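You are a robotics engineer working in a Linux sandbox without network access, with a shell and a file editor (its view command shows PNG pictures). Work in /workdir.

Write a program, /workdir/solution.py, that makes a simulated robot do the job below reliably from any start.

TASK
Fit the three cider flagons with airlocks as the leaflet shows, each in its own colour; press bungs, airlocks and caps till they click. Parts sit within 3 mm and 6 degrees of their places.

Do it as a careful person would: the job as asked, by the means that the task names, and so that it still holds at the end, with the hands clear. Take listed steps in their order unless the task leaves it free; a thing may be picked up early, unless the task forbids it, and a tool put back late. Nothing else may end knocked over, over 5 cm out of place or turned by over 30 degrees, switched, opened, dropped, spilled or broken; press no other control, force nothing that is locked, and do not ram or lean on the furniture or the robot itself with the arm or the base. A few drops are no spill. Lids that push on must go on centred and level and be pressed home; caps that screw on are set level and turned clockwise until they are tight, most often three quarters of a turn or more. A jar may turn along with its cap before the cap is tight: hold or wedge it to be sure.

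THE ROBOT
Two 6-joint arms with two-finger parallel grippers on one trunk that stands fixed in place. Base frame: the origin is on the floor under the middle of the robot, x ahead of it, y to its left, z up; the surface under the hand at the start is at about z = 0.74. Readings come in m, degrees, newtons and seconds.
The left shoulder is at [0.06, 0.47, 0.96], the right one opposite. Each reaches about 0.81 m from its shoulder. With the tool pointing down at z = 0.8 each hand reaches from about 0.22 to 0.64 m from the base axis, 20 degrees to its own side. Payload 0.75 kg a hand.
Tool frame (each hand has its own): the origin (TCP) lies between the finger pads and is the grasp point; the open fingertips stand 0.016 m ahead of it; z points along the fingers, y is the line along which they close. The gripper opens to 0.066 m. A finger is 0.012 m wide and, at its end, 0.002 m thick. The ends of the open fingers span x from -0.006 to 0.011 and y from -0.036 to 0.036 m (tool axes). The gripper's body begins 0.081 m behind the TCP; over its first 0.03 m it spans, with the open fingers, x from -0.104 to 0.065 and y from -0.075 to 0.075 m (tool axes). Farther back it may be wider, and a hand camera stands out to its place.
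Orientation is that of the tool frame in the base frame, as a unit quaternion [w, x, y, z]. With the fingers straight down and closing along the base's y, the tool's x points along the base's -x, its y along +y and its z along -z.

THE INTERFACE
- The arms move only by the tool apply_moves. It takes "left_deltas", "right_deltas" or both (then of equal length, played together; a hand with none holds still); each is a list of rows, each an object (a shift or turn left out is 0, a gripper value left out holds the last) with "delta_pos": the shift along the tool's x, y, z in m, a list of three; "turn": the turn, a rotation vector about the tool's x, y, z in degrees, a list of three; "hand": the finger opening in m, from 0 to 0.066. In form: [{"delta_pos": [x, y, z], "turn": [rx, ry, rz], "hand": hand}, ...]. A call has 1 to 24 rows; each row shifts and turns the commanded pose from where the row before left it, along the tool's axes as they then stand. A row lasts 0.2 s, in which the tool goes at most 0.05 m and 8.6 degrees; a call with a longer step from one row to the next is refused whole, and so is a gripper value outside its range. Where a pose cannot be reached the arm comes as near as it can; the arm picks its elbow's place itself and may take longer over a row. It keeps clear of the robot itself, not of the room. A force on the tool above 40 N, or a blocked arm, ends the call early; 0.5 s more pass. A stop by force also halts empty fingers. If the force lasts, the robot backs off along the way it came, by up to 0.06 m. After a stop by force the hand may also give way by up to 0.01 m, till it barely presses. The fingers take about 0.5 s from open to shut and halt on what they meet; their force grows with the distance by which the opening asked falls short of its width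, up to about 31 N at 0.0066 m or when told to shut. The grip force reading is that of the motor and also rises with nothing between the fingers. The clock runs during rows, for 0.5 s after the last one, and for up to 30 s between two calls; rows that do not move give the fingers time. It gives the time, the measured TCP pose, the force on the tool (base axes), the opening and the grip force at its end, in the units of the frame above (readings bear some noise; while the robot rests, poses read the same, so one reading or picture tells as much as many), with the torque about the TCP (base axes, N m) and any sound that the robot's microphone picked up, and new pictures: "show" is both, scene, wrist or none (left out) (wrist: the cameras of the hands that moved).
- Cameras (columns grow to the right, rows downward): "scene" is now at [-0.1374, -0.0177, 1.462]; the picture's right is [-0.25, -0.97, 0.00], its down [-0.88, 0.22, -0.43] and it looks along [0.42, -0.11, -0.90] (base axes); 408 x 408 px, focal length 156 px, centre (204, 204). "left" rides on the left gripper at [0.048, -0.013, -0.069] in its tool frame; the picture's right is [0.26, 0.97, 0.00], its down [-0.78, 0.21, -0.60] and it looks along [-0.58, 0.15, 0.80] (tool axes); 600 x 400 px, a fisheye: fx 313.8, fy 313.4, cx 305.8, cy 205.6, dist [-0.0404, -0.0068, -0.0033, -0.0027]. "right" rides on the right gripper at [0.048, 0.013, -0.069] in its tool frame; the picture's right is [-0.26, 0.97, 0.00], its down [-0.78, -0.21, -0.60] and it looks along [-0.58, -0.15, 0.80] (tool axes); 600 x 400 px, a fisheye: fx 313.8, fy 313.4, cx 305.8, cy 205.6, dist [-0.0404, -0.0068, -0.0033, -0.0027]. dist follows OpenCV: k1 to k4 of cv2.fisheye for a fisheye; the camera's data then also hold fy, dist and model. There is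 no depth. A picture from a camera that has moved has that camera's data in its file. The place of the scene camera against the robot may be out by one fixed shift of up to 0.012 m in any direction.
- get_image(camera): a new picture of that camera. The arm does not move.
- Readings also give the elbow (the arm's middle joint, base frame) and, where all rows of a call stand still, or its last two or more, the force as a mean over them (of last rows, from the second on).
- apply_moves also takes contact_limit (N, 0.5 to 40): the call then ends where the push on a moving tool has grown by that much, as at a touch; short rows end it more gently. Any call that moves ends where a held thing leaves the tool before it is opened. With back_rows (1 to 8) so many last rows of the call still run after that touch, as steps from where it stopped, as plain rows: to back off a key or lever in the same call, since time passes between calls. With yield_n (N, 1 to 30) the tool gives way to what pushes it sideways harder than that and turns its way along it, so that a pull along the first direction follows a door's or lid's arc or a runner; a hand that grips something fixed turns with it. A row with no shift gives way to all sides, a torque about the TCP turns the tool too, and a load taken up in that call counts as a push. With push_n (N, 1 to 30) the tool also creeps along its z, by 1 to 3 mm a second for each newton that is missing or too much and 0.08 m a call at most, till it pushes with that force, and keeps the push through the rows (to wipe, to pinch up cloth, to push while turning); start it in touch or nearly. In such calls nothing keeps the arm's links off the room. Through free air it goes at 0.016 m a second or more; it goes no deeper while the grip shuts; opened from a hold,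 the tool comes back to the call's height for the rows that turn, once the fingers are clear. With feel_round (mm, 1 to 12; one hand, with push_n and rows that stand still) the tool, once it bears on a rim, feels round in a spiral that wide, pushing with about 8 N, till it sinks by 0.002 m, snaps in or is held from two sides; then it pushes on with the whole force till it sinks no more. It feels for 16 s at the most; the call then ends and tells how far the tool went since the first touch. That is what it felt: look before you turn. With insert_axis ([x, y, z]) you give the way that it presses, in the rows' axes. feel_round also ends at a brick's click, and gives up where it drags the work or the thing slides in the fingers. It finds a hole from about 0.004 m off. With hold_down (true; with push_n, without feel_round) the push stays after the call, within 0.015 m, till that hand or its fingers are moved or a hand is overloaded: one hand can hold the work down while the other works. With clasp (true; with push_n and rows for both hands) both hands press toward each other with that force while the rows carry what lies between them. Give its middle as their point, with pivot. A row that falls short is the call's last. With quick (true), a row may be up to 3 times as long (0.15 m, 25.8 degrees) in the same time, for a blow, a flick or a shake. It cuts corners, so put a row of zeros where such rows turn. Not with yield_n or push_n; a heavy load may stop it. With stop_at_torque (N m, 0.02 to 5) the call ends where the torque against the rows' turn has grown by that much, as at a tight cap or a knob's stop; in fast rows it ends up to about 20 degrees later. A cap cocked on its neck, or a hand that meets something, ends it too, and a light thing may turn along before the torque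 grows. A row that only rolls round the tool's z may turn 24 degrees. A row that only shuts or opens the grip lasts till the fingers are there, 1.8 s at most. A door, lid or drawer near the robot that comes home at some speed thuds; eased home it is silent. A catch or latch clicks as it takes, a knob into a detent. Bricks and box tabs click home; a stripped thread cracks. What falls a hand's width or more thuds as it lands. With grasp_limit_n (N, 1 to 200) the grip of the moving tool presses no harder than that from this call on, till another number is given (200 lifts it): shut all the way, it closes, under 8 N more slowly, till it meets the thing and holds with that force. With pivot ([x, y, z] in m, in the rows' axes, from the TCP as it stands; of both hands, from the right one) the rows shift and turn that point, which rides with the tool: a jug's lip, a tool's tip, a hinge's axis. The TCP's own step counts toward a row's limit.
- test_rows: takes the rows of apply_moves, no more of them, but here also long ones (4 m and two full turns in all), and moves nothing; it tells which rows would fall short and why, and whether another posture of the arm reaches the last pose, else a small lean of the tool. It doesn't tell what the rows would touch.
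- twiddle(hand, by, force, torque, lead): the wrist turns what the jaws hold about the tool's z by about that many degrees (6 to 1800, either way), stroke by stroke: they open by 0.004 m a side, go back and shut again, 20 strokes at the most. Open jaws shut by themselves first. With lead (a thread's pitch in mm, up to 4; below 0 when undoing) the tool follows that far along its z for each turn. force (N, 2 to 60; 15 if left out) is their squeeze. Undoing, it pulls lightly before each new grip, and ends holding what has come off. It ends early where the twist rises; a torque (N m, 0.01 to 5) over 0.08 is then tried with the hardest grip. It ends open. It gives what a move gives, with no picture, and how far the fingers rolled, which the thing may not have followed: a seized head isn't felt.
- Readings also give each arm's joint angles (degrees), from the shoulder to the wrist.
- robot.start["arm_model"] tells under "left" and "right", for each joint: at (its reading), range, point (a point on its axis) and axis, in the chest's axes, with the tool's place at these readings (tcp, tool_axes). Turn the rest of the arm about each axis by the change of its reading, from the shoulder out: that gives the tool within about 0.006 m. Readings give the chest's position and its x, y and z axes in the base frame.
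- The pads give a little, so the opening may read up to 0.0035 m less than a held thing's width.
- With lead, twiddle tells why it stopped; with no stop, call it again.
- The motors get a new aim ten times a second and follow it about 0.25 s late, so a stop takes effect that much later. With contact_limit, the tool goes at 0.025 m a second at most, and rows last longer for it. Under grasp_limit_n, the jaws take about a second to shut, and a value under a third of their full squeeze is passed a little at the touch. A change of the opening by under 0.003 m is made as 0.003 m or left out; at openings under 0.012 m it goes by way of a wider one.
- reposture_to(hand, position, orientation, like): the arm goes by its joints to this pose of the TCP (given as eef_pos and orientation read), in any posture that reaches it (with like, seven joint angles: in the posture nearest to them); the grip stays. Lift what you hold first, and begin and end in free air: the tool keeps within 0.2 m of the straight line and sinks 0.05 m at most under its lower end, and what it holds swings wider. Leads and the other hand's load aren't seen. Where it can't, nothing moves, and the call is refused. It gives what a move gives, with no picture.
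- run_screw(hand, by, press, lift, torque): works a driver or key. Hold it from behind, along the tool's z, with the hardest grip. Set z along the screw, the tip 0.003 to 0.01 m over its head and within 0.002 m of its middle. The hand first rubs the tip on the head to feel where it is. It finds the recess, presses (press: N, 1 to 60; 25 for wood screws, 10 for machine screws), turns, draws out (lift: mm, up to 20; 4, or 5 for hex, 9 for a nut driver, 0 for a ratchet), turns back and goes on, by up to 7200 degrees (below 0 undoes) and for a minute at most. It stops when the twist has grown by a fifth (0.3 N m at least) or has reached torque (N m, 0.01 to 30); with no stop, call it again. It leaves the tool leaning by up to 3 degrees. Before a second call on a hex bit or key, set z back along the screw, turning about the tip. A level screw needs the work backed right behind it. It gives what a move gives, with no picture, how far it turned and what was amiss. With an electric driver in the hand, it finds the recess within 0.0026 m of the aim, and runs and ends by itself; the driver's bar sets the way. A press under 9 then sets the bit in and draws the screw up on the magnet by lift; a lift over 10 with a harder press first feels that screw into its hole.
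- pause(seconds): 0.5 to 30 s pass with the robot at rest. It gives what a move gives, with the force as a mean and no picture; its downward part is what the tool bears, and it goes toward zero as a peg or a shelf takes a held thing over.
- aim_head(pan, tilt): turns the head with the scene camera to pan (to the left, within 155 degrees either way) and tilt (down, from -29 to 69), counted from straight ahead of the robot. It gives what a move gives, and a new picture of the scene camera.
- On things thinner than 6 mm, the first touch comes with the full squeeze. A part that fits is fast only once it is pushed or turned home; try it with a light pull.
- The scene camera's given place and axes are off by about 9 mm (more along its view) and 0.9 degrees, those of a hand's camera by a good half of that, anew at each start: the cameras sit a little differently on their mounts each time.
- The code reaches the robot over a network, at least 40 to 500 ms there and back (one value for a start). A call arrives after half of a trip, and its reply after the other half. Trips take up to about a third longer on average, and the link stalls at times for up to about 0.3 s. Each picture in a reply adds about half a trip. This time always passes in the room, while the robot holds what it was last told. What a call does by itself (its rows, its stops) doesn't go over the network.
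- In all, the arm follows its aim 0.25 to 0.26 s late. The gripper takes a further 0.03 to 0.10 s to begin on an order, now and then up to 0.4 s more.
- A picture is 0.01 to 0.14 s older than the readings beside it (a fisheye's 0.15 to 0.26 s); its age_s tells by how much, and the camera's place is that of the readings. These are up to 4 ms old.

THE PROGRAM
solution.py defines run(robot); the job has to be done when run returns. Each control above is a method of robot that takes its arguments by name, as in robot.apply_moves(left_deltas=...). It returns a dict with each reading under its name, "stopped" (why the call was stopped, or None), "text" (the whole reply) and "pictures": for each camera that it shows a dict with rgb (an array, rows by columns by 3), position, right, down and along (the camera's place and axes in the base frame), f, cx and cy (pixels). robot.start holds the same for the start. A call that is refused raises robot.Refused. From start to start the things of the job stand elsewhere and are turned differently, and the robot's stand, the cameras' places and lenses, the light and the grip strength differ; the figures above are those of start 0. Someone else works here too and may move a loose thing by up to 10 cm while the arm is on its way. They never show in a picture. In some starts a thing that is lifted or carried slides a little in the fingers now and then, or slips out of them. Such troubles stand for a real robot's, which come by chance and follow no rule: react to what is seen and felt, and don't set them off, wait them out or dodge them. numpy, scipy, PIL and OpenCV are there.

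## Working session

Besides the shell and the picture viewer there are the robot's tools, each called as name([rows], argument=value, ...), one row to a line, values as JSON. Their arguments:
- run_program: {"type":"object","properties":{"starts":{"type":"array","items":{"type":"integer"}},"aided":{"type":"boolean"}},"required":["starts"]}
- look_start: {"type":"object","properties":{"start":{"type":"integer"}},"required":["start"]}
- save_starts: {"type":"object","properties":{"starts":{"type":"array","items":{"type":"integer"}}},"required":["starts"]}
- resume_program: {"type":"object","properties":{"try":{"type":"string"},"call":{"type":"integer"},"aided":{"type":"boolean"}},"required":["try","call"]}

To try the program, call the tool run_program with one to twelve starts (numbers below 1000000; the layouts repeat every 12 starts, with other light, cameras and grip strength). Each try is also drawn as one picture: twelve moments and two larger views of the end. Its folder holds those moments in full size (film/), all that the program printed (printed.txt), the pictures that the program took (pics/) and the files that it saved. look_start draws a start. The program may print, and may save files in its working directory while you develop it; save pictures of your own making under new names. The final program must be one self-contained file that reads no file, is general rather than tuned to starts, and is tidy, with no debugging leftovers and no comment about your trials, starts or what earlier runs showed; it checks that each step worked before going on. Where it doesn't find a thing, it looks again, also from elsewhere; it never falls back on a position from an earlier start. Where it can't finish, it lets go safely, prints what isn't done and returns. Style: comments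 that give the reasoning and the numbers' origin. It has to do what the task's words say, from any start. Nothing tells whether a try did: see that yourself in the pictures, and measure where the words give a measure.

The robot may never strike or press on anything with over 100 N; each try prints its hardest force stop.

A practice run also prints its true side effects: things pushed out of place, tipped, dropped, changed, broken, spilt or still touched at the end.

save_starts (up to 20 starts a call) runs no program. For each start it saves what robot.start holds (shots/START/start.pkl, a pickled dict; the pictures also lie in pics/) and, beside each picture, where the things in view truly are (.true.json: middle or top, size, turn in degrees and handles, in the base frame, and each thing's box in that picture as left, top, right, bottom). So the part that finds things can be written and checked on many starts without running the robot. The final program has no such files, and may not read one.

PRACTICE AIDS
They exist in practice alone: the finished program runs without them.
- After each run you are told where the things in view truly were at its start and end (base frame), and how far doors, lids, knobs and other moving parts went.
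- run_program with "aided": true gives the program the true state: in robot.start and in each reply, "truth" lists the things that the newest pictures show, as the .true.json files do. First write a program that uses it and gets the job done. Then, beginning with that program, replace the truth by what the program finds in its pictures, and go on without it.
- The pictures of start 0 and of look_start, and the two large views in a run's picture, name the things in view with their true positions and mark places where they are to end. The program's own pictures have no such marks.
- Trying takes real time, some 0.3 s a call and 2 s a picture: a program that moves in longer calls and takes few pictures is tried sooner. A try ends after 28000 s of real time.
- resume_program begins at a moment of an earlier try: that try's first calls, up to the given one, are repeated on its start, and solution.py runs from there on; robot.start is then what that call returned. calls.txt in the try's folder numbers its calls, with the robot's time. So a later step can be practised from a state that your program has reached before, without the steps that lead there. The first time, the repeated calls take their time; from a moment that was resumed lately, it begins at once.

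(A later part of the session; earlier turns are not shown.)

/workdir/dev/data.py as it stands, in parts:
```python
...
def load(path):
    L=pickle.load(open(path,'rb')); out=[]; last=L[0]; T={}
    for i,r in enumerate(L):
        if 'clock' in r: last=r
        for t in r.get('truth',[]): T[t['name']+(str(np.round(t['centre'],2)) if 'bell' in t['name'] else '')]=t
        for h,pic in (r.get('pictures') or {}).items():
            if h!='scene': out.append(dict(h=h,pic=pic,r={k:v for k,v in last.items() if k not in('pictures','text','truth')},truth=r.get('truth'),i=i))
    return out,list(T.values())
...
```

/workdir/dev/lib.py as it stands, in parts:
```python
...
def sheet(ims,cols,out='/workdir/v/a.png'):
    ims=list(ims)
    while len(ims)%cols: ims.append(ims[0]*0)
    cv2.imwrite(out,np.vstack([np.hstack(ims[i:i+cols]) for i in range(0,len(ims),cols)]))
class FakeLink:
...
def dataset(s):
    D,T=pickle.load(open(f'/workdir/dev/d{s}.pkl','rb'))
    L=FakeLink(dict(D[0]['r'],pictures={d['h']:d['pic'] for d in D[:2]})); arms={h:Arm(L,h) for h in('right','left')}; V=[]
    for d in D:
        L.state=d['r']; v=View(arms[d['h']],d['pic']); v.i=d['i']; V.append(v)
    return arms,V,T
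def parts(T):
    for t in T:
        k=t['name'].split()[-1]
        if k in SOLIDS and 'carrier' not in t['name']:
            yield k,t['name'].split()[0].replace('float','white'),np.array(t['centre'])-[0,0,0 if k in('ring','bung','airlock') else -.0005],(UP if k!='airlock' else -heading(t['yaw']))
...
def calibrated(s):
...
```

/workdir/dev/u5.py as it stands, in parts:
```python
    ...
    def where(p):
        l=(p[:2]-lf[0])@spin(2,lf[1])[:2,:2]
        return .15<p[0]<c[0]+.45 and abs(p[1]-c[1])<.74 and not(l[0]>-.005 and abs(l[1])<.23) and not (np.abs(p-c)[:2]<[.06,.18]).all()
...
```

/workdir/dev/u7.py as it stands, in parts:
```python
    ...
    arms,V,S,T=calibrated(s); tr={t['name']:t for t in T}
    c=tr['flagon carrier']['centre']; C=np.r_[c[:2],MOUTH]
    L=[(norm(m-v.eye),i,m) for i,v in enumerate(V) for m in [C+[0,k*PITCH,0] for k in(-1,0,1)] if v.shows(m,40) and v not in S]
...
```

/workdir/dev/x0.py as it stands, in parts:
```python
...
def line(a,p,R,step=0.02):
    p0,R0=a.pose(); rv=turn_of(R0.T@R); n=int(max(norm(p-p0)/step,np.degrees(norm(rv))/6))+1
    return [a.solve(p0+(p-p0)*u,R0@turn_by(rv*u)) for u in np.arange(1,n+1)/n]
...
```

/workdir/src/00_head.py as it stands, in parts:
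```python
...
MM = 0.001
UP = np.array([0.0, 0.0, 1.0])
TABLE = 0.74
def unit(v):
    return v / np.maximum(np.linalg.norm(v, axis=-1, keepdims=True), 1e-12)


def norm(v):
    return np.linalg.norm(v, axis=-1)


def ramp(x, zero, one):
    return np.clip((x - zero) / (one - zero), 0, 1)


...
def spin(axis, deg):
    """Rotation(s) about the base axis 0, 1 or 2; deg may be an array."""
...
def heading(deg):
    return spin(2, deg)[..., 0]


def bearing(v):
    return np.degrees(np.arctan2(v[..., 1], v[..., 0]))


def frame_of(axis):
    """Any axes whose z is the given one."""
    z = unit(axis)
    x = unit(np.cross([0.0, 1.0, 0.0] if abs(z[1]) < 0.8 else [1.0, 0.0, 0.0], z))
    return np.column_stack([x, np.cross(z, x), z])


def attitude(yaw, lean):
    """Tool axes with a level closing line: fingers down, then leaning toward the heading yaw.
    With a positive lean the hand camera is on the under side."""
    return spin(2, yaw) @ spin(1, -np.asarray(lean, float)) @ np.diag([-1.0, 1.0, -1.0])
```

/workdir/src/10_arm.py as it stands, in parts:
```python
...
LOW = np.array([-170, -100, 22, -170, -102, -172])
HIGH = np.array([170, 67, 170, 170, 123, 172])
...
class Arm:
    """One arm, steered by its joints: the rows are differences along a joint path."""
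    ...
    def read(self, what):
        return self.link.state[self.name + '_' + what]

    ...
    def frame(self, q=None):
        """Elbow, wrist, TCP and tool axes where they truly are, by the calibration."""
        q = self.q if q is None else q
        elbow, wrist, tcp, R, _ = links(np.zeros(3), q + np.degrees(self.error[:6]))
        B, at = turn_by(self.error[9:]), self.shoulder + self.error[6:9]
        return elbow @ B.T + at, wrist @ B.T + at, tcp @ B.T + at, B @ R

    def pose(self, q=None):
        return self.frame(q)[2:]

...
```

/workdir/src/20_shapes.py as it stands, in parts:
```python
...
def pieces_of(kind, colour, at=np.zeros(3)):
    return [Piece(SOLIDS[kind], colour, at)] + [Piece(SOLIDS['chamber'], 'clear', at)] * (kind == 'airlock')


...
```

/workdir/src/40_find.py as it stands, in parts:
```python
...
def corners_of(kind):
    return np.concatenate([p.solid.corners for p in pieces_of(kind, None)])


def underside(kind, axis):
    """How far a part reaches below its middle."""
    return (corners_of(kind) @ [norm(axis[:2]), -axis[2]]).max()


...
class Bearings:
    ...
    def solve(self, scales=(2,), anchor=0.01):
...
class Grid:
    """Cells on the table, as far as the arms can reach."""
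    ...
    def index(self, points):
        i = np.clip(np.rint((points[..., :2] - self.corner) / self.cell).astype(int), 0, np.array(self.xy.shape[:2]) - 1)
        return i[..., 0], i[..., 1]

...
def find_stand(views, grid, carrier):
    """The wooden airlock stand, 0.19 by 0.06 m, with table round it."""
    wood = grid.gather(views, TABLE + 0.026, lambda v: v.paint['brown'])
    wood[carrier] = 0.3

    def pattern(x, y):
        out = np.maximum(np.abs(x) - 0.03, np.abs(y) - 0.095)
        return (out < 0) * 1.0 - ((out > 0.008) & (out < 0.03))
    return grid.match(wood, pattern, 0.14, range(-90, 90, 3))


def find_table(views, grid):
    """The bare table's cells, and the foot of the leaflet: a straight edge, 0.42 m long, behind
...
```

View /workdir/v/a.png

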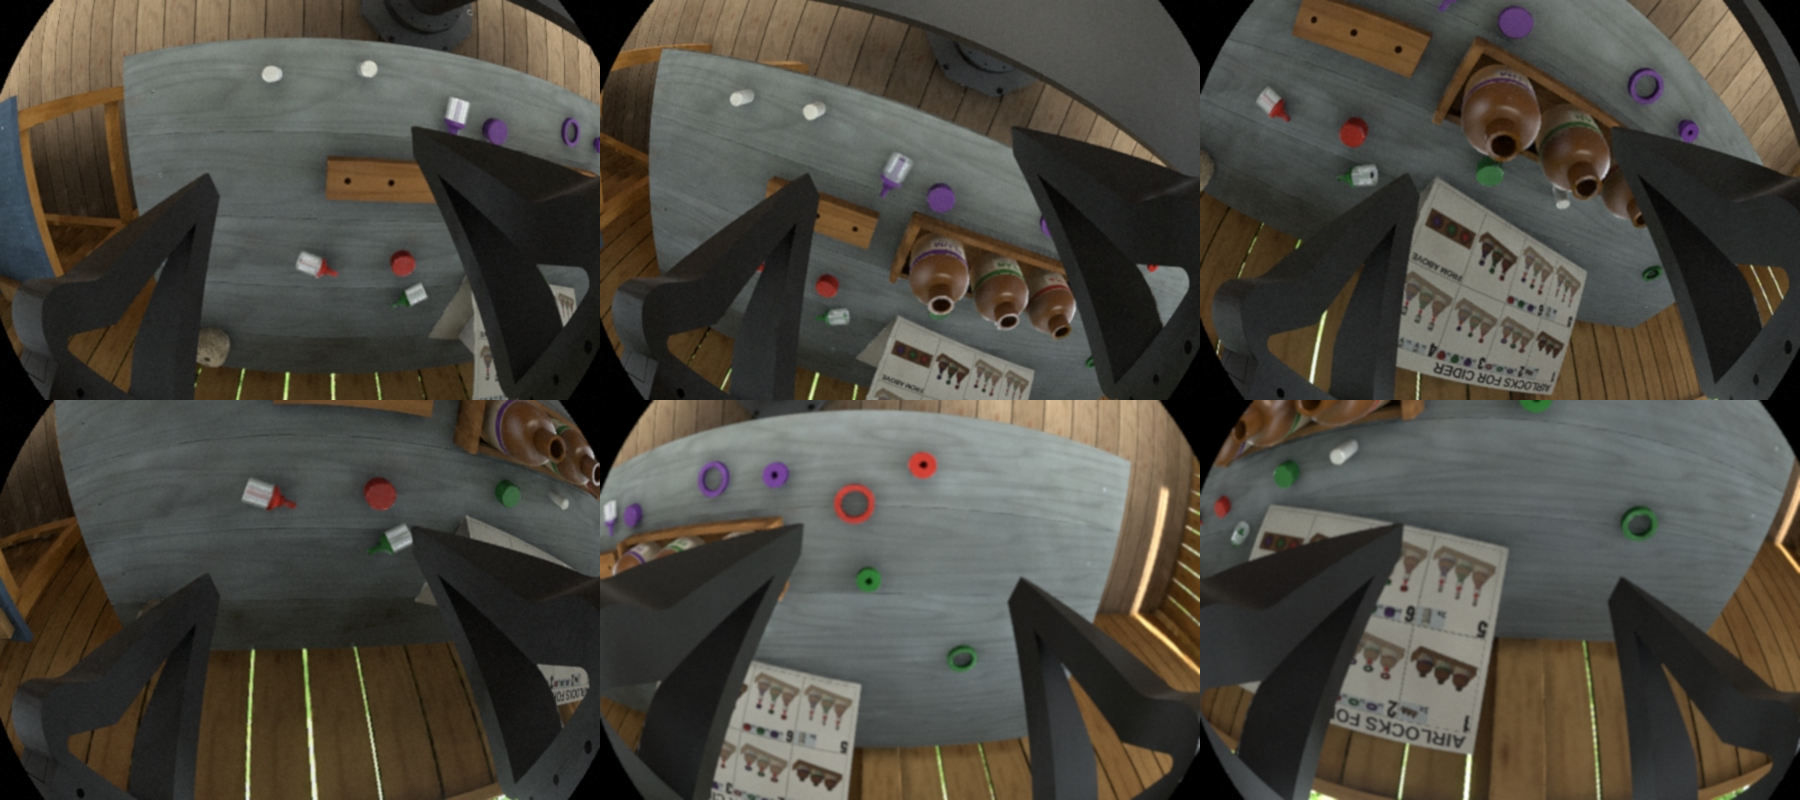

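```bash
cd /workdir; cat > dev/w2.py <<'E'
from lib import *
ims=[]
for s in range(12):
    D,T=pickle.load(open(f'/workdir/dev/d{s}.pkl','rb'))
    im=np.full((330,480,3),255,np.uint8); px=lambda p:(int(240-p[1]*280),int(320-p[0]*280))
    for t in T:
        k=t['name'].split()[-1]; c={'red':(0,0,255),'green':(0,160,0),'purple':(200,0,160)}.get(t['name'].split()[0],(90,90,90))
        if k in SOLIDS and 'carrier' not in t['name']:
            cv2.circle(im,px(t['centre']),int(t['size'][0]*140),c,1); cv2.putText(im,{'ring':'R','bung':'B','airlock':'A','bell':'f','cap':'C'}[k],(px(t['centre'])[0]+6,px(t['centre'])[1]),0,.4,c,1)
            if k=='airlock': cv2.line(im,px(t['centre']),px(t['centre']+.04*heading(t['yaw'])),c,2)
        else:
            P=np.array([[1,1,0],[1,-1,0],[-1,-1,0],[-1,1,0]])*t['size']/2@spin(2,t['yaw']).T+t['centre']
            cv2.polylines(im,[np.array([px(p) for p in P])],True,c,1)
            if t['name'] not in('flagon carrier','airlock stand'): print(s,t['name'],t['centre'],t['size'],t['yaw'])
    for y in(-.47,.47): cv2.circle(im,px([.06,y]),6,(0,0,0),-1); cv2.circle(im,px([.06,y]),int(.55*280),(200,200,200),1)
    cv2.putText(im,str(s),(5,20),0,.7,(0,0,0),2); ims.append(im)
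sheet(ims,4)
E
python dev/w2.py
```

```text
2 ball of twine [0.82, -0.74, 0.775] [0.073, 0.073, 0.07] -90.0
2 leaflet [0.792, -0.066, 0.873] [0.42, 0.193, 0.265] -88.0
3 ball of twine [0.87, -0.59, 0.775] [0.073, 0.073, 0.07] -90.0
5 ball of twine [0.82, -0.74, 0.775] [0.073, 0.073, 0.07] -90.0
6 ball of twine [0.82, -0.64, 0.775] [0.073, 0.073, 0.07] -90.0
6 leaflet [0.726, -0.02, 0.873] [0.42, 0.193, 0.265] -85.0
7 ball of twine [0.87, -0.59, 0.775] [0.073, 0.073, 0.07] -90.0
8 leaflet [0.783, -0.192, 0.873] [0.42, 0.193, 0.265] -82.0
8 ball of twine [0.82, -0.89, 0.775] [0.073, 0.073, 0.07] -90.0
9 leaflet [0.792, -0.081, 0.873] [0.42, 0.193, 0.265] -86.0
10 ball of twine [0.82, -0.64, 0.775] [0.073, 0.073, 0.07] -90.0
10 leaflet [0.778, 0.087, 0.873] [0.42, 0.193, 0.265] -99.0
11 leaflet [0.716, -0.319, 0.873] [0.42, 0.193, 0.265] -92.0
```

View /workdir/v/a.png

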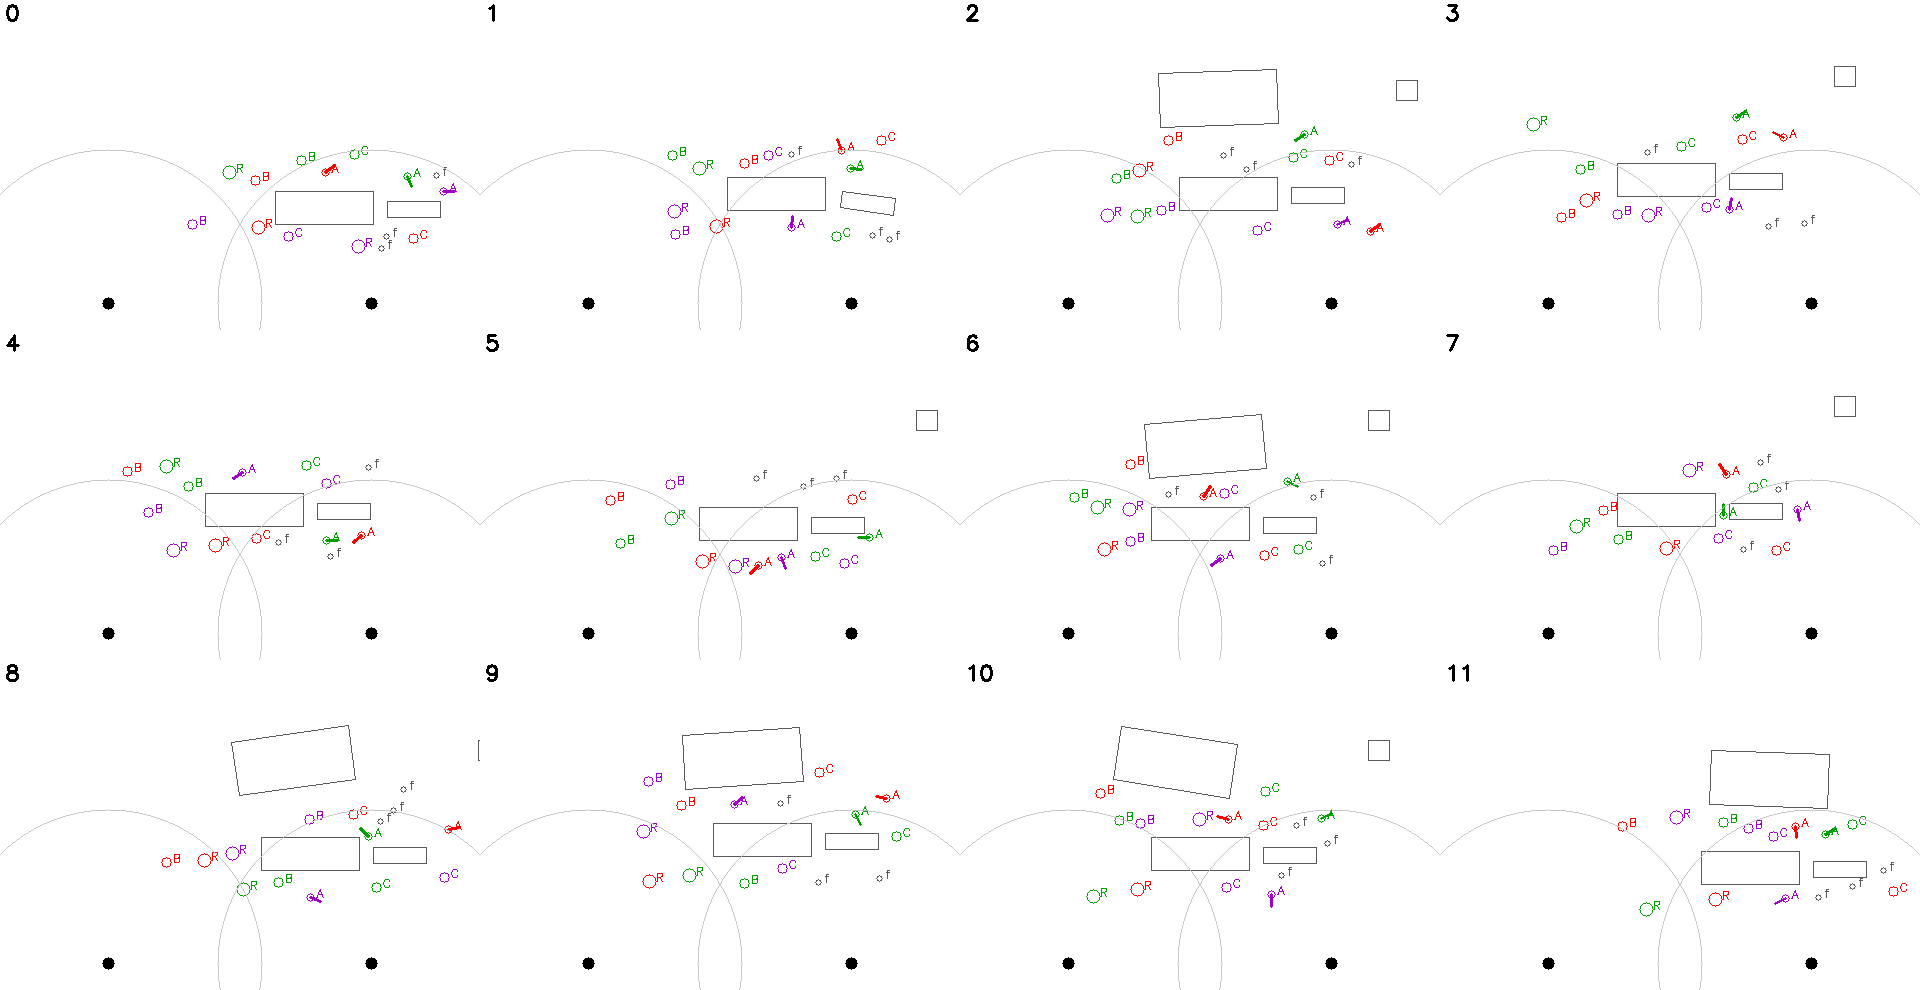

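```bash
cd /workdir; cat > src/50_plan.py <<'E'


# ---------------------------------------------------------------- planning
# Per kind, in the leaflet's order (mm): its middle above the mouth when home; where on its axis it
# is gripped; how far the fingertips reach past that point, which keeps them off the table and off
# what it goes onto; its width there; how far above home it first meets what it goes onto; and how
# far above home it is let go.
Kind = namedtuple('Kind', 'seat station overlap span meets release')
KINDS = {name: Kind(*np.array(row) * MM) for name, row in {
    'ring': (-22, 1.5, 3.5, 56, 28, 4), 'bung': (-1, 6.5, 4, 36, 14, 4), 'airlock': (29, 16, 8, 34, 18, 2),
    'bell': (52, 14, 5, 22, 34, 8), 'cap': (68, 1.5, 6, 41, 8, 1)}.items()}
STEPS = list(KINDS)
TIP, PAD = 18 * MM, 2.5 * MM            # where the fingertips bear along z, and the pads' middle along x
TIGHT, ROOMY = 3 * MM, 25 * MM          # clearance for a slow, watched move and for a fast one
ROLLS, BETAS = np.arange(-180, 180, 10.0), np.arange(-180, 180, 5.0)

# A hold is the TCP and the tool's axes in the part's own frame.
Hold = namedtuple('Hold', 'tcp R')
Stance = namedtuple('Stance', 'arm tcp R way cost')


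def holds_for(kind, betas=BETAS):
    """Grips across the part's axis, the fingers at beta to that axis."""
    R = attitude(0, betas)
    return Hold(KINDS[kind].station * UP - R @ [PAD, 0, TIP - KINDS[kind].overlap], R)


def opening(kind):
    return min(KINDS[kind].span + 14 * MM, 0.066)


def box_skin(*ranges):
    axes = [np.linspace(low, high, int((high - low) / 20 + 1.7)) for low, high in ranges]
    return [[*p, 4, 0] for p in itertools.product(*axes) if any(c in r for c, r in zip(p, ranges))]


# The hand as balls (x, y, z, radius, and what is added to their height over the table), measured in
# pictures by the other hand: the fingers' rail, the two cameras and the wrist.
BODY = np.array(box_skin((-50, 30), (-78, 78), (-110, -73)) + box_skin((35, 65), (-30, 30), (-97, -70))
                + box_skin((-120, -50), (-45, 45), (-140, -81)) + [[0, 0, z, 54, 0] for z in (-135, -165, -200)]) * MM


def hand_balls(width, kind=None, hold=None):
    """The hand with its fingers, and the part in them. These may come within 1 mm of the table."""
    points = []
    for z in np.array([18, 14, 9, 3, -5, -15, -25, -35, -45, -55, -65]) * MM:
        x0, x1, y0, y1 = (np.interp(-z, -FINGER[:, 0], FINGER[:, i]) for i in range(1, 5))
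        points += [[x, side * (width / 2 + y), z] for side in (-1, 1)
                   for x, y in ((x0, y0), (x1, y0), (x0, y1), (x1, y1), ((x0 + x1) / 2, y1))]
    if kind:
        rim = corners_of(kind)[ConvexHull(np.r_[corners_of(kind)]).vertices]
        skin = np.concatenate([r * heading(np.arange(0, 360, 30)) + z * UP for r, z in rim])
        points += list((skin - hold.tcp) @ hold.R)
    return np.r_[np.c_[points, np.tile([0, 8 * MM], (len(points), 1))], BODY]


# What stands on the table is made of blocks: a rectangle of half sides a and b, grown by a radius,
# up to a top. With a slope, a shrinks with the height.
Block = namedtuple('Block', 'xy yaw a b radius top slope', defaults=(0.0,))


def room(arm, q, balls, blocks):
    """Clearance, up to 2 * ROOMY, of the hand and forearm at each row of joint angles."""
    least = np.full(len(q), -np.inf)
    able = np.flatnonzero(((q >= LOW) & (q <= HIGH)).all(1))
    if len(able):
        elbow, wrist, tcp, R = arm.frame(q[able])
        forearm = wrist[:, None] + np.linspace(0.1, 1, 7)[:, None] * (elbow - wrist)[:, None]
        points = np.concatenate([tcp[:, None] + balls[:, :3] @ np.swapaxes(R, 1, 2), forearm], 1)
        radius, lift = np.r_[balls[:, 3:], np.tile([0.042, 0], (7, 1))].T
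        gap = np.minimum(points[..., 2] - TABLE - radius + lift, 2 * ROOMY)
        # The deep camera's bracket can swing into the forearm, which is 0.035 m in radius.
        bracket = points[:, np.flatnonzero(balls[:, 0] < -0.11)] - wrist[:, None]
        line = unit(elbow - wrist)[:, None]
        folded = norm(bracket - np.maximum((bracket * line).sum(2), 0)[..., None] * line).min(1) < 0.042
        live = np.flatnonzero(~folded & (gap.min(1) > -0.01))
        x, y, z = np.moveaxis(points[live], 2, 0).reshape(3, -1)
        near, radius = gap[live].ravel(), np.tile(radius, len(live))
        for block in blocks:
            size = np.hypot(block.a, block.b) + block.radius + 3 * ROOMY
            i = np.flatnonzero((np.abs(x - block.xy[0]) < size) & (np.abs(y - block.xy[1]) < size)
                               & (z - radius < block.top + 2 * ROOMY))
            u, v = np.abs(spin(2, -block.yaw)[:2, :2] @ [x[i] - block.xy[0], y[i] - block.xy[1]])
            u, v = u - block.a + block.slope * (z[i] - TABLE), v - block.b
            aside, above = np.hypot(u.clip(0), v.clip(0)) + np.maximum(u, v).clip(None, 0) - block.radius, z[i] - block.top
            away = np.hypot(aside.clip(0), above.clip(0)) + np.maximum(aside, above).clip(None, 0)
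            near[i] = np.minimum(near[i], away - radius[i])
        least[able[live]] = near.reshape(-1, points.shape[1]).min(1)
    return least


def strain(q):
    """The cost of a posture: a stretched elbow, a straight wrist and near stops leave no way to correct."""
    cost = 2 * ramp(q[..., 2], 45, 22) ** 2 + 2 * ramp(q[..., 4], 40, 15) ** 2
    cost = cost + 2 * (ramp(np.minimum(HIGH - q, q - LOW)[..., [0, 1, 3, 4, 5]], 15, 0) ** 2).sum(-1)
    return np.where((q[..., 4] > 15) & ((q > LOW + 2) & (q < HIGH - 2)).all(-1), cost + (q[..., 5] / 300) ** 2, np.inf)


class Site:
    """A pose of a part, with the cost of every way to have it in a hand there: by arm, hold and roll."""

    def __init__(self, arms, kind, holds, pos, axis, blocks, width, rise=0.0):
        self.arms, self.kind, self.holds, self.pos, self.axis = arms, kind, holds, pos, axis
        self.blocks, self.width, self.rise, self.checked = blocks, width, rise, {}
        turned = frame_of(axis) @ spin(2, ROLLS)
        self.R, self.tcp = turned @ holds.R[:, None], pos + np.einsum('rij,hj->hri', turned, holds.tcp)
        self.cost = np.full((len(arms),) + self.tcp.shape[:2], np.inf)
        for arm, cost in zip(arms, self.cost):
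            q = arm.solve(self.tcp, self.R)
            effort = strain(q) + (strain(arm.solve(self.tcp + (rise + 5 * MM) * UP, self.R)) if rise else 0)
            able = np.isfinite(effort) & (self.R[..., 2, 2] < 0.3) & (np.abs(self.R[..., 2, 1]) < 0.6)
            gap = room(arm, q[able], hand_balls(width), blocks)
            cost[able] = effort[able] + self.squeeze(gap) + 6 * self.R[able][:, 2, 1] ** 2

    @staticmethod
    def squeeze(gap):
        return np.where(gap >= TIGHT, 5 * ramp(gap, 16 * MM, TIGHT) ** 2, np.inf)

    def stance(self, a, h):
        """The best stance for this arm and hold, or None if its way out made it dearer than it seemed."""
        r = self.cost[a, h].argmin()
        arm, tcp, R = self.arms[a], self.tcp[h, r], self.R[h, r]
        if (a, h, r) not in self.checked:
            balls = hand_balls(self.width, self.kind, Hold(self.holds.tcp[h], self.holds.R[h]))
            self.checked[a, h, r], extra = way_out(arm, tcp, R, balls, self.blocks, self.rise)
            self.cost[a, h, r] += extra
            if extra > 0.3:
                return None
        return Stance(arm, tcp, R, self.checked[a, h, r], self.cost[a, h, r])

    def best(self):
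        while np.isfinite(self.cost).any():
            stance = self.stance(*np.unravel_index(self.cost.argmin(), self.cost.shape)[:2])
            if stance:
                return stance
        return None


def way_out(arm, tcp, R, balls, blocks, rise):
    """Shifts of the TCP, a centimetre apart, that lead into free air with the hand's axes kept: first
    straight up by rise, or else between the fingers' own planes, then wherever there is most room."""
    way = [np.zeros(3)] + [z * UP for z in np.linspace(0, rise, int(rise / 0.01 + 1.5))[1:]]
    ways = unit(np.array(list(itertools.product((-1, -0.4, 0, 0.4, 1), (-1, -0.4, 0, 0.4, 1), (0.6,)))))
    between = -spin(1, np.arange(-60, 61, 15.0))[..., 2] @ R.T
    liked = unit(0.3 * UP - R[:, 2])
    first = least = room(arm, arm.solve(tcp + way[-1], R)[None], balls, blocks)[0]
    while len(way) < 32:
        moves = ways if rise or len(way) > 3 else between[between[:, 2] > 0.4]
        q = arm.solve(tcp + way[-1] + 0.01 * moves, R)
        gap = np.where(np.isfinite(strain(q)), room(arm, q, balls, blocks), -np.inf)
        best = np.argmax(np.minimum(gap, ROOMY) + 0.012 * moves @ liked + 0.004 * moves[:, 2])
        least = min(least, gap[best])
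        if not gap[best] >= max(min(TIGHT, first - MM), -TIGHT):
            break
        way.append(way[-1] + 0.01 * moves[best])
        if gap[best] >= ROOMY and norm(way[-1]) > rise + 0.055 - min(rise, 0.03):
            return np.array(way), float(Site.squeeze(max(least, TIGHT)) - Site.squeeze(max(first, TIGHT)))
    return None, np.inf


def cheapest_chain(sites, last):
    """Stances for taking the part from sites[0] and giving it to the next site on the cheapest chain
    that ends at one of the sites whose final cost, last, is finite. Each regrasp costs 2."""
    while True:
        table = np.array([s.cost.min(2).ravel() for s in sites])
        legs = 2 + (table[:, None] + table[None]).min(2)
        legs[:, 0] = np.inf
        togo = np.array(last, float)
        for _ in range(2):
            togo = np.minimum(last, (legs + togo + np.diag(np.full(len(sites), np.inf))).min(1))
        chain, total = [0], (legs[0] + togo).min()
        if not np.isfinite(total):
            return None
        while len(chain) == 1 or togo[chain[-1]] < last[chain[-1]]:
            chain.append(int(np.argmin(legs[chain[-1]] + togo)))
        stances = [sites[i].stance(*np.unravel_index((table[u] + table[v]).argmin(), sites[0].cost.shape[:2]))
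                   for u, v in zip(chain, chain[1:]) for i in (u, v)]
        if all(stances):
            return stances[0], sites[chain[1]], stances[1], total


def route(arm, start, goal, balls, blocks):
    """A joint path in free air: straight if that is clear, else by postures above its two ends."""
    ends = room(arm, np.array([start, goal]), balls, blocks)

    def above(q):
        tcp, R = arm.pose(q)
        inward = unit((arm.shoulder - tcp) * [1, 1, 0])
        lifted = [arm.solve(tcp + up * UP + back * inward, R) for up in (0.05, 0.11, 0.2) for back in (0, 0.06, 0.14)]
        return [q] + [v for v in lifted if np.isfinite(strain(v))] + [np.r_[q[0], -15, 85, q[3:]]]

    def clear(a, b):
        if (id(a), id(b)) not in known:
            q = np.linspace(a, b, int(np.abs(b - a).max() / 1.5) + 2)
            tcp = arm.pose(q)[0]
            # Near an end that is itself tight, the room has only to grow from there.
            need = np.minimum.reduce([np.full(len(q), ROOMY)] + [
                max(gap, 0) - 2 * MM + 0.2 * norm(tcp - arm.pose(end)[0]) for gap, end in zip(ends, (start, goal))])
            known[id(a), id(b)] = (room(arm, q, balls, blocks) >= need).all()
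        return known[id(a), id(b)]

    known, middle = {}, np.r_[(start[0] + goal[0]) / 2, -15, 85, 0, 70, (start[5] + goal[5]) / 2]
    paths = [[start, u, *via, v, goal] for u, v, via in itertools.product(above(start), above(goal), ([], [middle]))]
    paths.sort(key=lambda p: (np.abs(np.diff(p, axis=0)) * [2, 2, 2, 1, 1, 1]).max(1).sum())
    for path in paths:
        if all(a is b or clear(a, b) for a, b in zip(path, path[1:])):
            return [b for a, b in zip(path, path[1:]) if a is not b]
    return None


class Part:
    """pos is None while it isn't known where the part is; flagon is the one that it has gone onto."""

    def __init__(self, kind, colour):
        self.kind, self.colour, self.name = kind, colour, colour + ' ' + kind
        self.pos, self.axis, self.flagon, self.home = None, UP, None, False

    def body(self):
        return pieces_of(self.kind, self.colour), self.pos, frame_of(self.axis)

    def block(self):
        radius, half = corners_of(self.kind).max(0)
        top = self.pos[2] + underside(self.kind, -self.axis)
        if abs(self.axis[2]) > 0.95:
            return Block(self.pos, 0, 0, 0, radius, top)
        return Block(self.pos, bearing(self.axis), half - radius / 3, radius * 2 / 3, radius / 3, top)


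class World:
    """What is where. The flagons are numbered along the row's y, from the robot's right."""

    def __init__(self, arms):
        self.arms, self.row, self.axes, self.colours, self.bare = arms, None, np.eye(3), None, None
        self.fixtures = [Block(arm.shoulder, 0, 0, 0, 0.09, 0.98) for arm in arms]
        self.parts = [Part(kind, 'white' if kind == 'bell' else colour) for kind in STEPS for colour in COLOURS]

    def mouth(self, k):
        return self.row + (k - 1) * PITCH * self.axes[:, 1]

    def seat(self, k, kind):
        return self.mouth(k) + KINDS[kind].seat * UP

    def loose(self, but=None):
        return [p for p in self.parts if p.pos is not None and p.flagon is None and p is not but]

    def body(self, but=None):
        """The three flagons, with what has gone onto them, as one rigid body."""
        pieces = [Piece(SOLIDS['flagon'], 'brown', np.array([0, k * PITCH, 0])) for k in (-1, 0, 1)]
        for p in self.parts:
            if p.flagon is not None and p is not but:
                pieces += pieces_of(p.kind, p.colour, np.array([0, (p.flagon - 1) * PITCH, KINDS[p.kind].seat]))
        return pieces, self.row, self.axes

    def blocks(self, but=None, target=None, upto=None):
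        """All that is in the way. upto counts that step as done on all flagons. The tower that is the
        target is taken lower, since the fingers are meant to come close to its top."""
        yaw = bearing(self.axes[:, 0])
        blocks = self.fixtures + [p.block() for p in self.loose(but)] + [Block(self.row, yaw, 0.058, 0.175, 0, TABLE + 0.045)]
        blocks += [Block(self.row + end * self.axes[:, 1], yaw, 0.058, 0.008, 0, TABLE + 0.065) for end in (-0.168, 0.168)]
        for k in range(3):
            kinds = {p.kind for p in self.parts if p.flagon == k and p is not but} | set(STEPS[:STEPS.index(upto) + 1] if upto else [])
            tower = [(0.018, 0.0)] + [corners_of(kind).max(0) + [0, KINDS[kind].seat] for kind in kinds]
            tower = [(r, top - 0.03 * (k == target)) for r, top in tower] + [(0.045, -0.052), (0.038, -0.042), (0.03, -0.035)]
            blocks += [Block(self.mouth(k), 0, 0, 0, r, MOUTH + top) for r, top in tower]
        return blocks

    def seat_site(self, part, k, holds, arms, upto=None):
        """Going onto a flagon. The camera sees both the part and its goal best with the fingers about
        10 degrees from the axis, or with them across the axis and the camera on top."""
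        size = KINDS[part.kind]
        site = Site(arms, part.kind, holds, self.seat(k, part.kind) + size.release * UP, UP,
                    self.blocks(part, k, upto), opening(part.kind), size.meets - size.release + 12 * MM)
        beta = np.degrees(np.arctan2(-holds.R[:, 2, 0], -holds.R[:, 2, 2]))
        site.cost += np.interp(beta, (-110, -90, -65, -45, -25, -5, 10, 25, 45, 60, 90), (
            3, 0.6, 0.6, 1.5, 3, 0.5, 0, 0.3, 2, 6, 12))[:, None]
        return site

    def rest_sites(self, part, holds, arms, near, upto=None):
        """Free places on the table, in front of the carrier or beside it, to put the part down on."""
        xy = np.stack(np.mgrid[0.25:0.62:0.015, -0.7:0.7:0.015], -1).reshape(-1, 2)
        blocks, radius = self.blocks(part, upto=upto), norm(corners_of(part.kind)).max()
        gap = np.full(len(xy), 0.06)
        for b in blocks:
            gap = np.minimum(gap, norm((np.abs((xy - b.xy[:2]) @ spin(2, b.yaw)[:2, :2]) - [b.a, b.b]).clip(0)) - b.radius - radius)
        reach = np.array([norm(xy - arm.shoulder[:2]) for arm in self.arms])
        merit = np.where((gap > 0.012) & self.bare(xy) & (reach.min(0) > 0.27), gap - 0.1 * norm(xy - near[:2]), -np.inf)
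        upset = part.kind != 'airlock' and part.axis[2] < -0.5
        axes = list(heading(np.arange(0, 360, 30))) if part.kind == 'airlock' or upset else [UP]
        sites = []
        for pull in (reach.max(0), reach.min(0)) * (3 if len(axes) > 1 else 5):
            i = np.argmax(merit - 0.4 * (pull - 0.5).clip(0))
            if np.isfinite(merit[i]):
                sites += [Site(arms, part.kind, holds, np.r_[xy[i], TABLE + underside(part.kind, axis)], axis, blocks,
                               opening(part.kind)) for axis in axes]
            merit[norm(xy - xy[i]) < 0.06] = -np.inf
        return sites

    def pick_site(self, part, upto=None):
        return Site(self.arms, part.kind, holds_for(part.kind), part.pos, part.axis, self.blocks(part, upto=upto), opening(part.kind))

    def plan(self, part, k, upto=None):
        """The next leg of a part's way onto flagon k. With upto, a leg to a place on the table from
        which it can still be had once that step is done."""
        holds = holds_for(part.kind)
        sites = [self.pick_site(part), self.seat_site(part, k, holds, self.arms, upto)]
        leg = None if upto else cheapest_chain(sites, [np.inf, 0])
        if (leg is None or leg[3] > 6) and np.isfinite(sites[0].cost).any():
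            sites += self.rest_sites(part, holds, self.arms, self.mouth(k), upto)
            leg = cheapest_chain(sites, [np.inf, 0] + [np.inf] * (len(sites) - 2), bool(upto))
        return leg
E
python - <<'E'
import re
s=open('/workdir/src/50_plan.py').read()
a=s.index('def cheapest_chain'); b=s.index('def route(')
s=s[:a]+'''Leg = namedtuple('Leg', 'take site give cost')


def first_leg(sites, direct=True):
    """The first leg of the cheapest chain of moves from sites[0] to sites[1], by way of at most two
    of the other sites. Each move costs 2 on top of its two stances."""
    while True:
        table = np.array([s.cost.min(2).ravel() for s in sites])
        moves = np.array([2 + (row + table).min(1) for row in table])
        moves[:, 0] = moves[1] = np.inf
        moves[0, 1] = moves[0, 1] if direct else np.inf
        np.fill_diagonal(moves, 0)
        moves[0, 0] = np.inf
        totals = moves[0][:, None] + moves + moves[:, 1]
        if not np.isfinite(totals.min()):
            return None
        chain = list(dict.fromkeys([0, *np.unravel_index(totals.argmin(), totals.shape), 1]))
        stances = [sites[i].stance(*np.unravel_index((table[u] + table[v]).argmin(), sites[0].cost.shape[:2]))
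                   for u, v in zip(chain, chain[1:]) for i in (u, v)]
        if all(stances):
            return Leg(stances[0], sites[chain[1]], stances[1], totals.min())


'''+s[b:]
s=s.replace("cheapest_chain(sites, [np.inf, 0])","first_leg(sites)").replace("cheapest_chain(sites, [np.inf, 0] + [np.inf] * (len(sites) - 2), bool(upto))","first_leg(sites, not upto)").replace("leg[3] > 6","leg.cost > 6")
open('/workdir/src/50_plan.py','w').write(s)
E
cat > dev/p1.py <<'E'
from lib import *
def true_world(s):
    D,T=pickle.load(open(f'/workdir/dev/d{s}.pkl','rb'))
    L=FakeLink(dict(D[0]['r'],pictures={d['h']:d['pic'] for d in D[:2]})); arms=[Arm(L,h) for h in('right','left')]
    W=World(arms); tr={t['name']:t for t in T}; c=tr['flagon carrier']['centre']; W.row=np.r_[c[:2],MOUTH]
    st=tr['airlock stand']; W.fixtures.append(Block(np.array(st['centre']),st['yaw'],.095,.03,0,TABLE+.026))
    lf=tr.get('leaflet')
    if lf is None:
        a,V,S,T2=calibrated(s); f=find_table(S,Grid(.004))[1]; lf=dict(centre=f[0]+.0965*heading(f[1])[:2],yaw=f[1]-90)
    W.fixtures.append(Block(np.array(lf['centre']),lf['yaw']+90,.0965,.21,0,TABLE+.265,.0965/.265))
    W.bare=lambda xy:np.abs(xy[:,1]-c[1])<.7
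    for k,cc,p,a in parts(T):
        x=next(x for x in W.parts if (x.kind,x.colour)==(k,cc) and x.pos is None); x.pos,x.axis=p,a
    return W
def desc(s):
    q=s.arm.solve(s.tcp,s.R); return f"{s.arm.name[0]} lean{np.degrees(np.arctan2(-s.R[2,0],-s.R[2,2])):.0f} roll{np.degrees(np.arcsin(s.R[2,1])):.0f} c{s.cost:.1f} n{len(s.way)} q{q[2:].round().astype(int)}"
if __name__=='__main__':
  for s in map(int,sys.argv[1:]):
    W=true_world(s); t0=time.time(); out=[]
    for p in W.parts:
        a=W.pick_site(p).best(); b=W.pick_site(p,p.kind).best()
        if a is None or b is None or b.cost>3: out.append(f"  {p.name} {p.pos[:2]} now {a and desc(a)} | later {b and round(b.cost,1)}")
    print(s,'t %.1f'%(time.time()-t0)); print('\n'.join(out))
E
python dev/p1.py 0 1 2 3 4 5 > /tmp/a & python dev/p1.py 6 7 8 9 10 11 >/tmp/b; wait; cat /tmp/a /tmp/b
```

```text
0 t 2.2
  purple airlock [ 0.46 -0.72] now r lean-30 roll-10 c3.4 n7 q[61 19 88 52] | later 3.4
1 t 1.8
  red bung [ 0.56 -0.09] now None | later None
  green airlock [ 0.54 -0.47] now r lean-35 roll10 c5.0 n7 q[94 48 52 44] | later 5.0
2 t 1.8

3 t 2.0
  green airlock [ 0.72 -0.2 ] now None | later None
  white bell [0.6  0.12] now None | later None
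  green cap [ 0.62 -0.01] now None | later None
4 t 2.1
  purple airlock [ 0.64 -0.01] now None | later None
5 t 2.2

6 t 2.2
  red airlock [ 0.55 -0.01] now None | later None
  white bell [0.56 0.11] now l lean35 roll0 c2.7 n7 q[ 62 -40  54  86] | later 3.1
  purple cap [ 0.56 -0.09] now None | later None
7 t 2.1
  purple ring [ 0.64 -0.04] now None | later None
  green airlock [ 0.48 -0.15] now None | later None
8 t 2.3

9 t 1.9
  purple airlock [ 0.63 -0.05] now None | later None
10 t 2.2
  purple ring [0.57 0.  ] now None | later None
11 t 2.6
```

```bash
cd /workdir; cat > dev/p2.py <<'E'
from p1 import *
for s,name in [(1,'red bung'),(3,'green airlock'),(3,'white bell'),(3,'green cap'),(4,'purple airlock'),(6,'red airlock'),(6,'purple cap'),(7,'purple ring'),(7,'green airlock'),(9,'purple airlock'),(10,'purple ring')]:
    W=true_world(s); p=max((p for p in W.parts if p.name==name),key=lambda p:p.pos[0]); S=W.pick_site(p)
    print(s,name,(p.pos-W.row)[:2]*1000,'axis',round(bearing(p.axis)),'reach',[round(norm((p.pos-a.shoulder)[:2]),3) for a in W.arms],'radial',[round(bearing(p.pos-a.shoulder)) for a in W.arms],'finite',np.isfinite(S.cost).sum())
    for a in W.arms:
        q=a.solve(S.tcp,S.R); ok=np.isfinite(strain(q))&(S.R[...,2,2]<.3)
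        if not ok.any(): continue
        g=room(a,q[ok],hand_balls(S.width),S.blocks); g0=room(a,q[ok],hand_balls(S.width),[])
        for i in np.argsort(-g)[:2]:
            R=S.R[ok][i]; bl=min(S.blocks,key=lambda b:room(a,q[ok][i:i+1],hand_balls(S.width),[b])[0])
            print('    ',a.name,'gap %.0f table %.0f'%(g[i]*1000,g0[i]*1000),'lean %.0f yaw %.0f roll %.0f'%(np.degrees(np.arctan2(-R[2,0],-R[2,2])),bearing(R[:,1])-90,np.degrees(np.arcsin(R[2,1]))),q[ok][i].round(),'fingers %.0f'%(1000*room(a,q[ok][i:i+1],np.r_[hand_balls(S.width)[:110],[[-.12,0,-.1,-1,0]]],S.blocks)[0]),((bl.xy[:2]-W.row[:2])*1000).round(),bl.radius,round(bl.top,3))
E
python dev/p2.py; python - <<'E'
import pickle,glob
d=pickle.load(open(glob.glob('/workdir/shots/*/start.pkl')[0],'rb'))
for j in d['arm_model']['right']['joints'] if 'joints' in d['arm_model']['right'] else d['arm_model']['right'].items(): print(j)
E
```

```text
1 red bung [108. 111.] axis 0 reach [np.float64(0.627), np.float64(0.749)] radial [37, -48] finite 0
     right gap 2 table 22 lean 30 yaw 90 roll 0 [ 29.  60.  51.  31.  57. -76.] fingers 5 [  0. 110.] 0.038 0.838
     right gap 2 table 22 lean 25 yaw 90 roll 0 [ 30.  62.  46.  25.  61. -70.] fingers 7 [  0. 110.] 0.038 0.838
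3 green airlock [ 223. -250.] axis 122 reach [np.float64(0.716), np.float64(0.943)] radial [22, -45] finite 0
     right gap -10 table -0 lean -5 yaw -58 roll 50 [19. 65. 54. 50. 20. 33.] fingers -10 [ 146. -274.] 0.020300000000000002 0.763
     right gap -11 table -0 lean 5 yaw -238 roll -50 [  19.   64.   55.   50.   19. -147.] fingers -11 [ 146. -274.] 0.020300000000000002 0.763
3 white bell [97. 66.] axis 0 reach [np.float64(0.795), np.float64(0.643)] radial [47, -33] finite 0
     left gap -8 table 37 lean 35 yaw -90 roll 0 [-24.  65.  41. -36.  64.  80.] fingers 3 [  0. 110.] 0.038 0.838
     left gap -8 table 37 lean 40 yaw -90 roll 0 [-22.  64.  45. -43.  61.  86.] fingers 4 [  0. 110.] 0.03 0.845
3 green cap [118. -56.] axis 0 reach [np.float64(0.726), np.float64(0.733)] radial [40, -40] finite 0
4 purple airlock [135.  41.] axis -57 reach [np.float64(0.737), np.float64(0.748)] radial [39, -40] finite 0
6 red airlock [ 99. -14.] axis 146 reach [np.float64(0.669), np.float64(0.688)] radial [43, -45] finite 0
     right gap -25 table 5 lean 5 yaw -214 roll -30 [  41.   61.   52.   19.   41. -118.] fingers -18 [   0. -110.] 0.045 0.828
     right gap -26 table 5 lean -5 yaw -34 roll 30 [40. 61. 51. 19. 41. 61.] fingers -13 [   0. -110.] 0.045 0.828
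     left gap -15 table 4 lean 25 yaw -34 roll -30 [-37.  64.  48. -37.  45.  12.] fingers -7 [  0. 110.] 0.045 0.828
     left gap -16 table 7 lean 25 yaw -34 roll -20 [-40.  64.  47. -22.  44.   2.] fingers -11 [0. 0.] 0.018 0.88
6 purple cap [108. -89.] axis 0 reach [np.float64(0.627), np.float64(0.749)] radial [37, -48] finite 0
     right gap -5 table 13 lean -35 yaw -90 roll 0 [27. 60. 55. 39. 54. 96.] fingers -4 [   0. -110.] 0.045 0.828
     right gap -7 table 14 lean -20 yaw -90 roll 0 [ 32.  64.  42.  19.  64. 115.] fingers 3 [   0. -110.] 0.038 0.838
7 purple ring [140. -85.] axis 0 reach [np.float64(0.725), np.float64(0.769)] radial [37, -41] finite 0
7 green airlock [ -21. -204.] axis 177 reach [np.float64(0.525), np.float64(0.752)] radial [37, -56] finite 0
     right gap -2 table 4 lean 40 yaw -3 roll 30 [  42.   36.  117. -152.   24. -154.] fingers -2 [  -5. -320.] 0 0.766
     right gap -2 table 4 lean -15 yaw -183 roll -30 [ 33.  35. 107.  64.  16. 161.] fingers -2 [  -5. -320.] 0 0.766
9 purple airlock [126. 100.] axis 129 reach [np.float64(0.705), np.float64(0.769)] radial [37, -43] finite 0
     right gap -28 table 2 lean -5 yaw -51 roll 40 [36. 64. 49. 16. 28. 73.] fingers -14 [  0. 110.] 0.045 0.828
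     right gap -30 table 2 lean 0 yaw -51 roll 40 [37. 64. 50.  2. 26. 87.] fingers -15 [  0. 110.] 0.038 0.838
10 purple ring [122.   1.] axis 0 reach [np.float64(0.696), np.float64(0.694)] radial [43, -42] finite 0
     right gap -16 table 10 lean 50 yaw 70 roll 0 [ 35.  64.  56.  61.  30. -81.] fingers -14 [   0. -110.] 0.045 0.828
     right gap -21 table 1 lean 55 yaw 70 roll 0 [ 34.  64.  59.  76.  30. -97.] fingers -15 [   0. -110.] 0.045 0.828
     left gap -12 table 10 lean 45 yaw -70 roll 0 [-35.  65.  52. -47.  33.  68.] fingers -9 [  0. 110.] 0.045 0.828
     left gap -18 table 10 lean 50 yaw -70 roll 0 [-35.  64.  56. -61.  30.  82.] fingers -14 [  0. 110.] 0.045 0.828
('at', [-20.04, 3.19, 0.0, 98.82, -0.09, 80.11, -19.97])
('range', [[-175.0, 175.0], [-104.0, 70.0], [0.0, 0.0], [2.0, 178.0], [-175.0, 175.0], [-105.0, 126.0], [-175.0, 175.0]])
('point', [[0.06, -0.47, -0.0481], [0.06, -0.47, 0.0], [0.06, -0.47, 0.0], [0.1315, -0.4961, 0.2962], [0.3153, -0.5631, 0.2546], [0.4072, -0.5967, 0.2338], [0.4035, -0.5955, 0.1291]])
('axis', [[0.0, 0.0, 1.0], [0.3427, 0.9394, 0.0], [0.0, 0.0, 0.0], [0.3427, 0.9394, 0.0], [0.9189, -0.3352, -0.2081], [0.3424, 0.9396, -0.0015], [-0.0353, 0.0113, -0.9993]])
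('slides', [False, False, False, False, False, False, False])
('tcp', [0.4002, -0.5944, 0.0342])
('tool_axes', [[-0.9994, 0.0016, 0.0346], [0.002, 0.9999, 0.0112], [-0.0345, 0.0113, -0.9993]])
```

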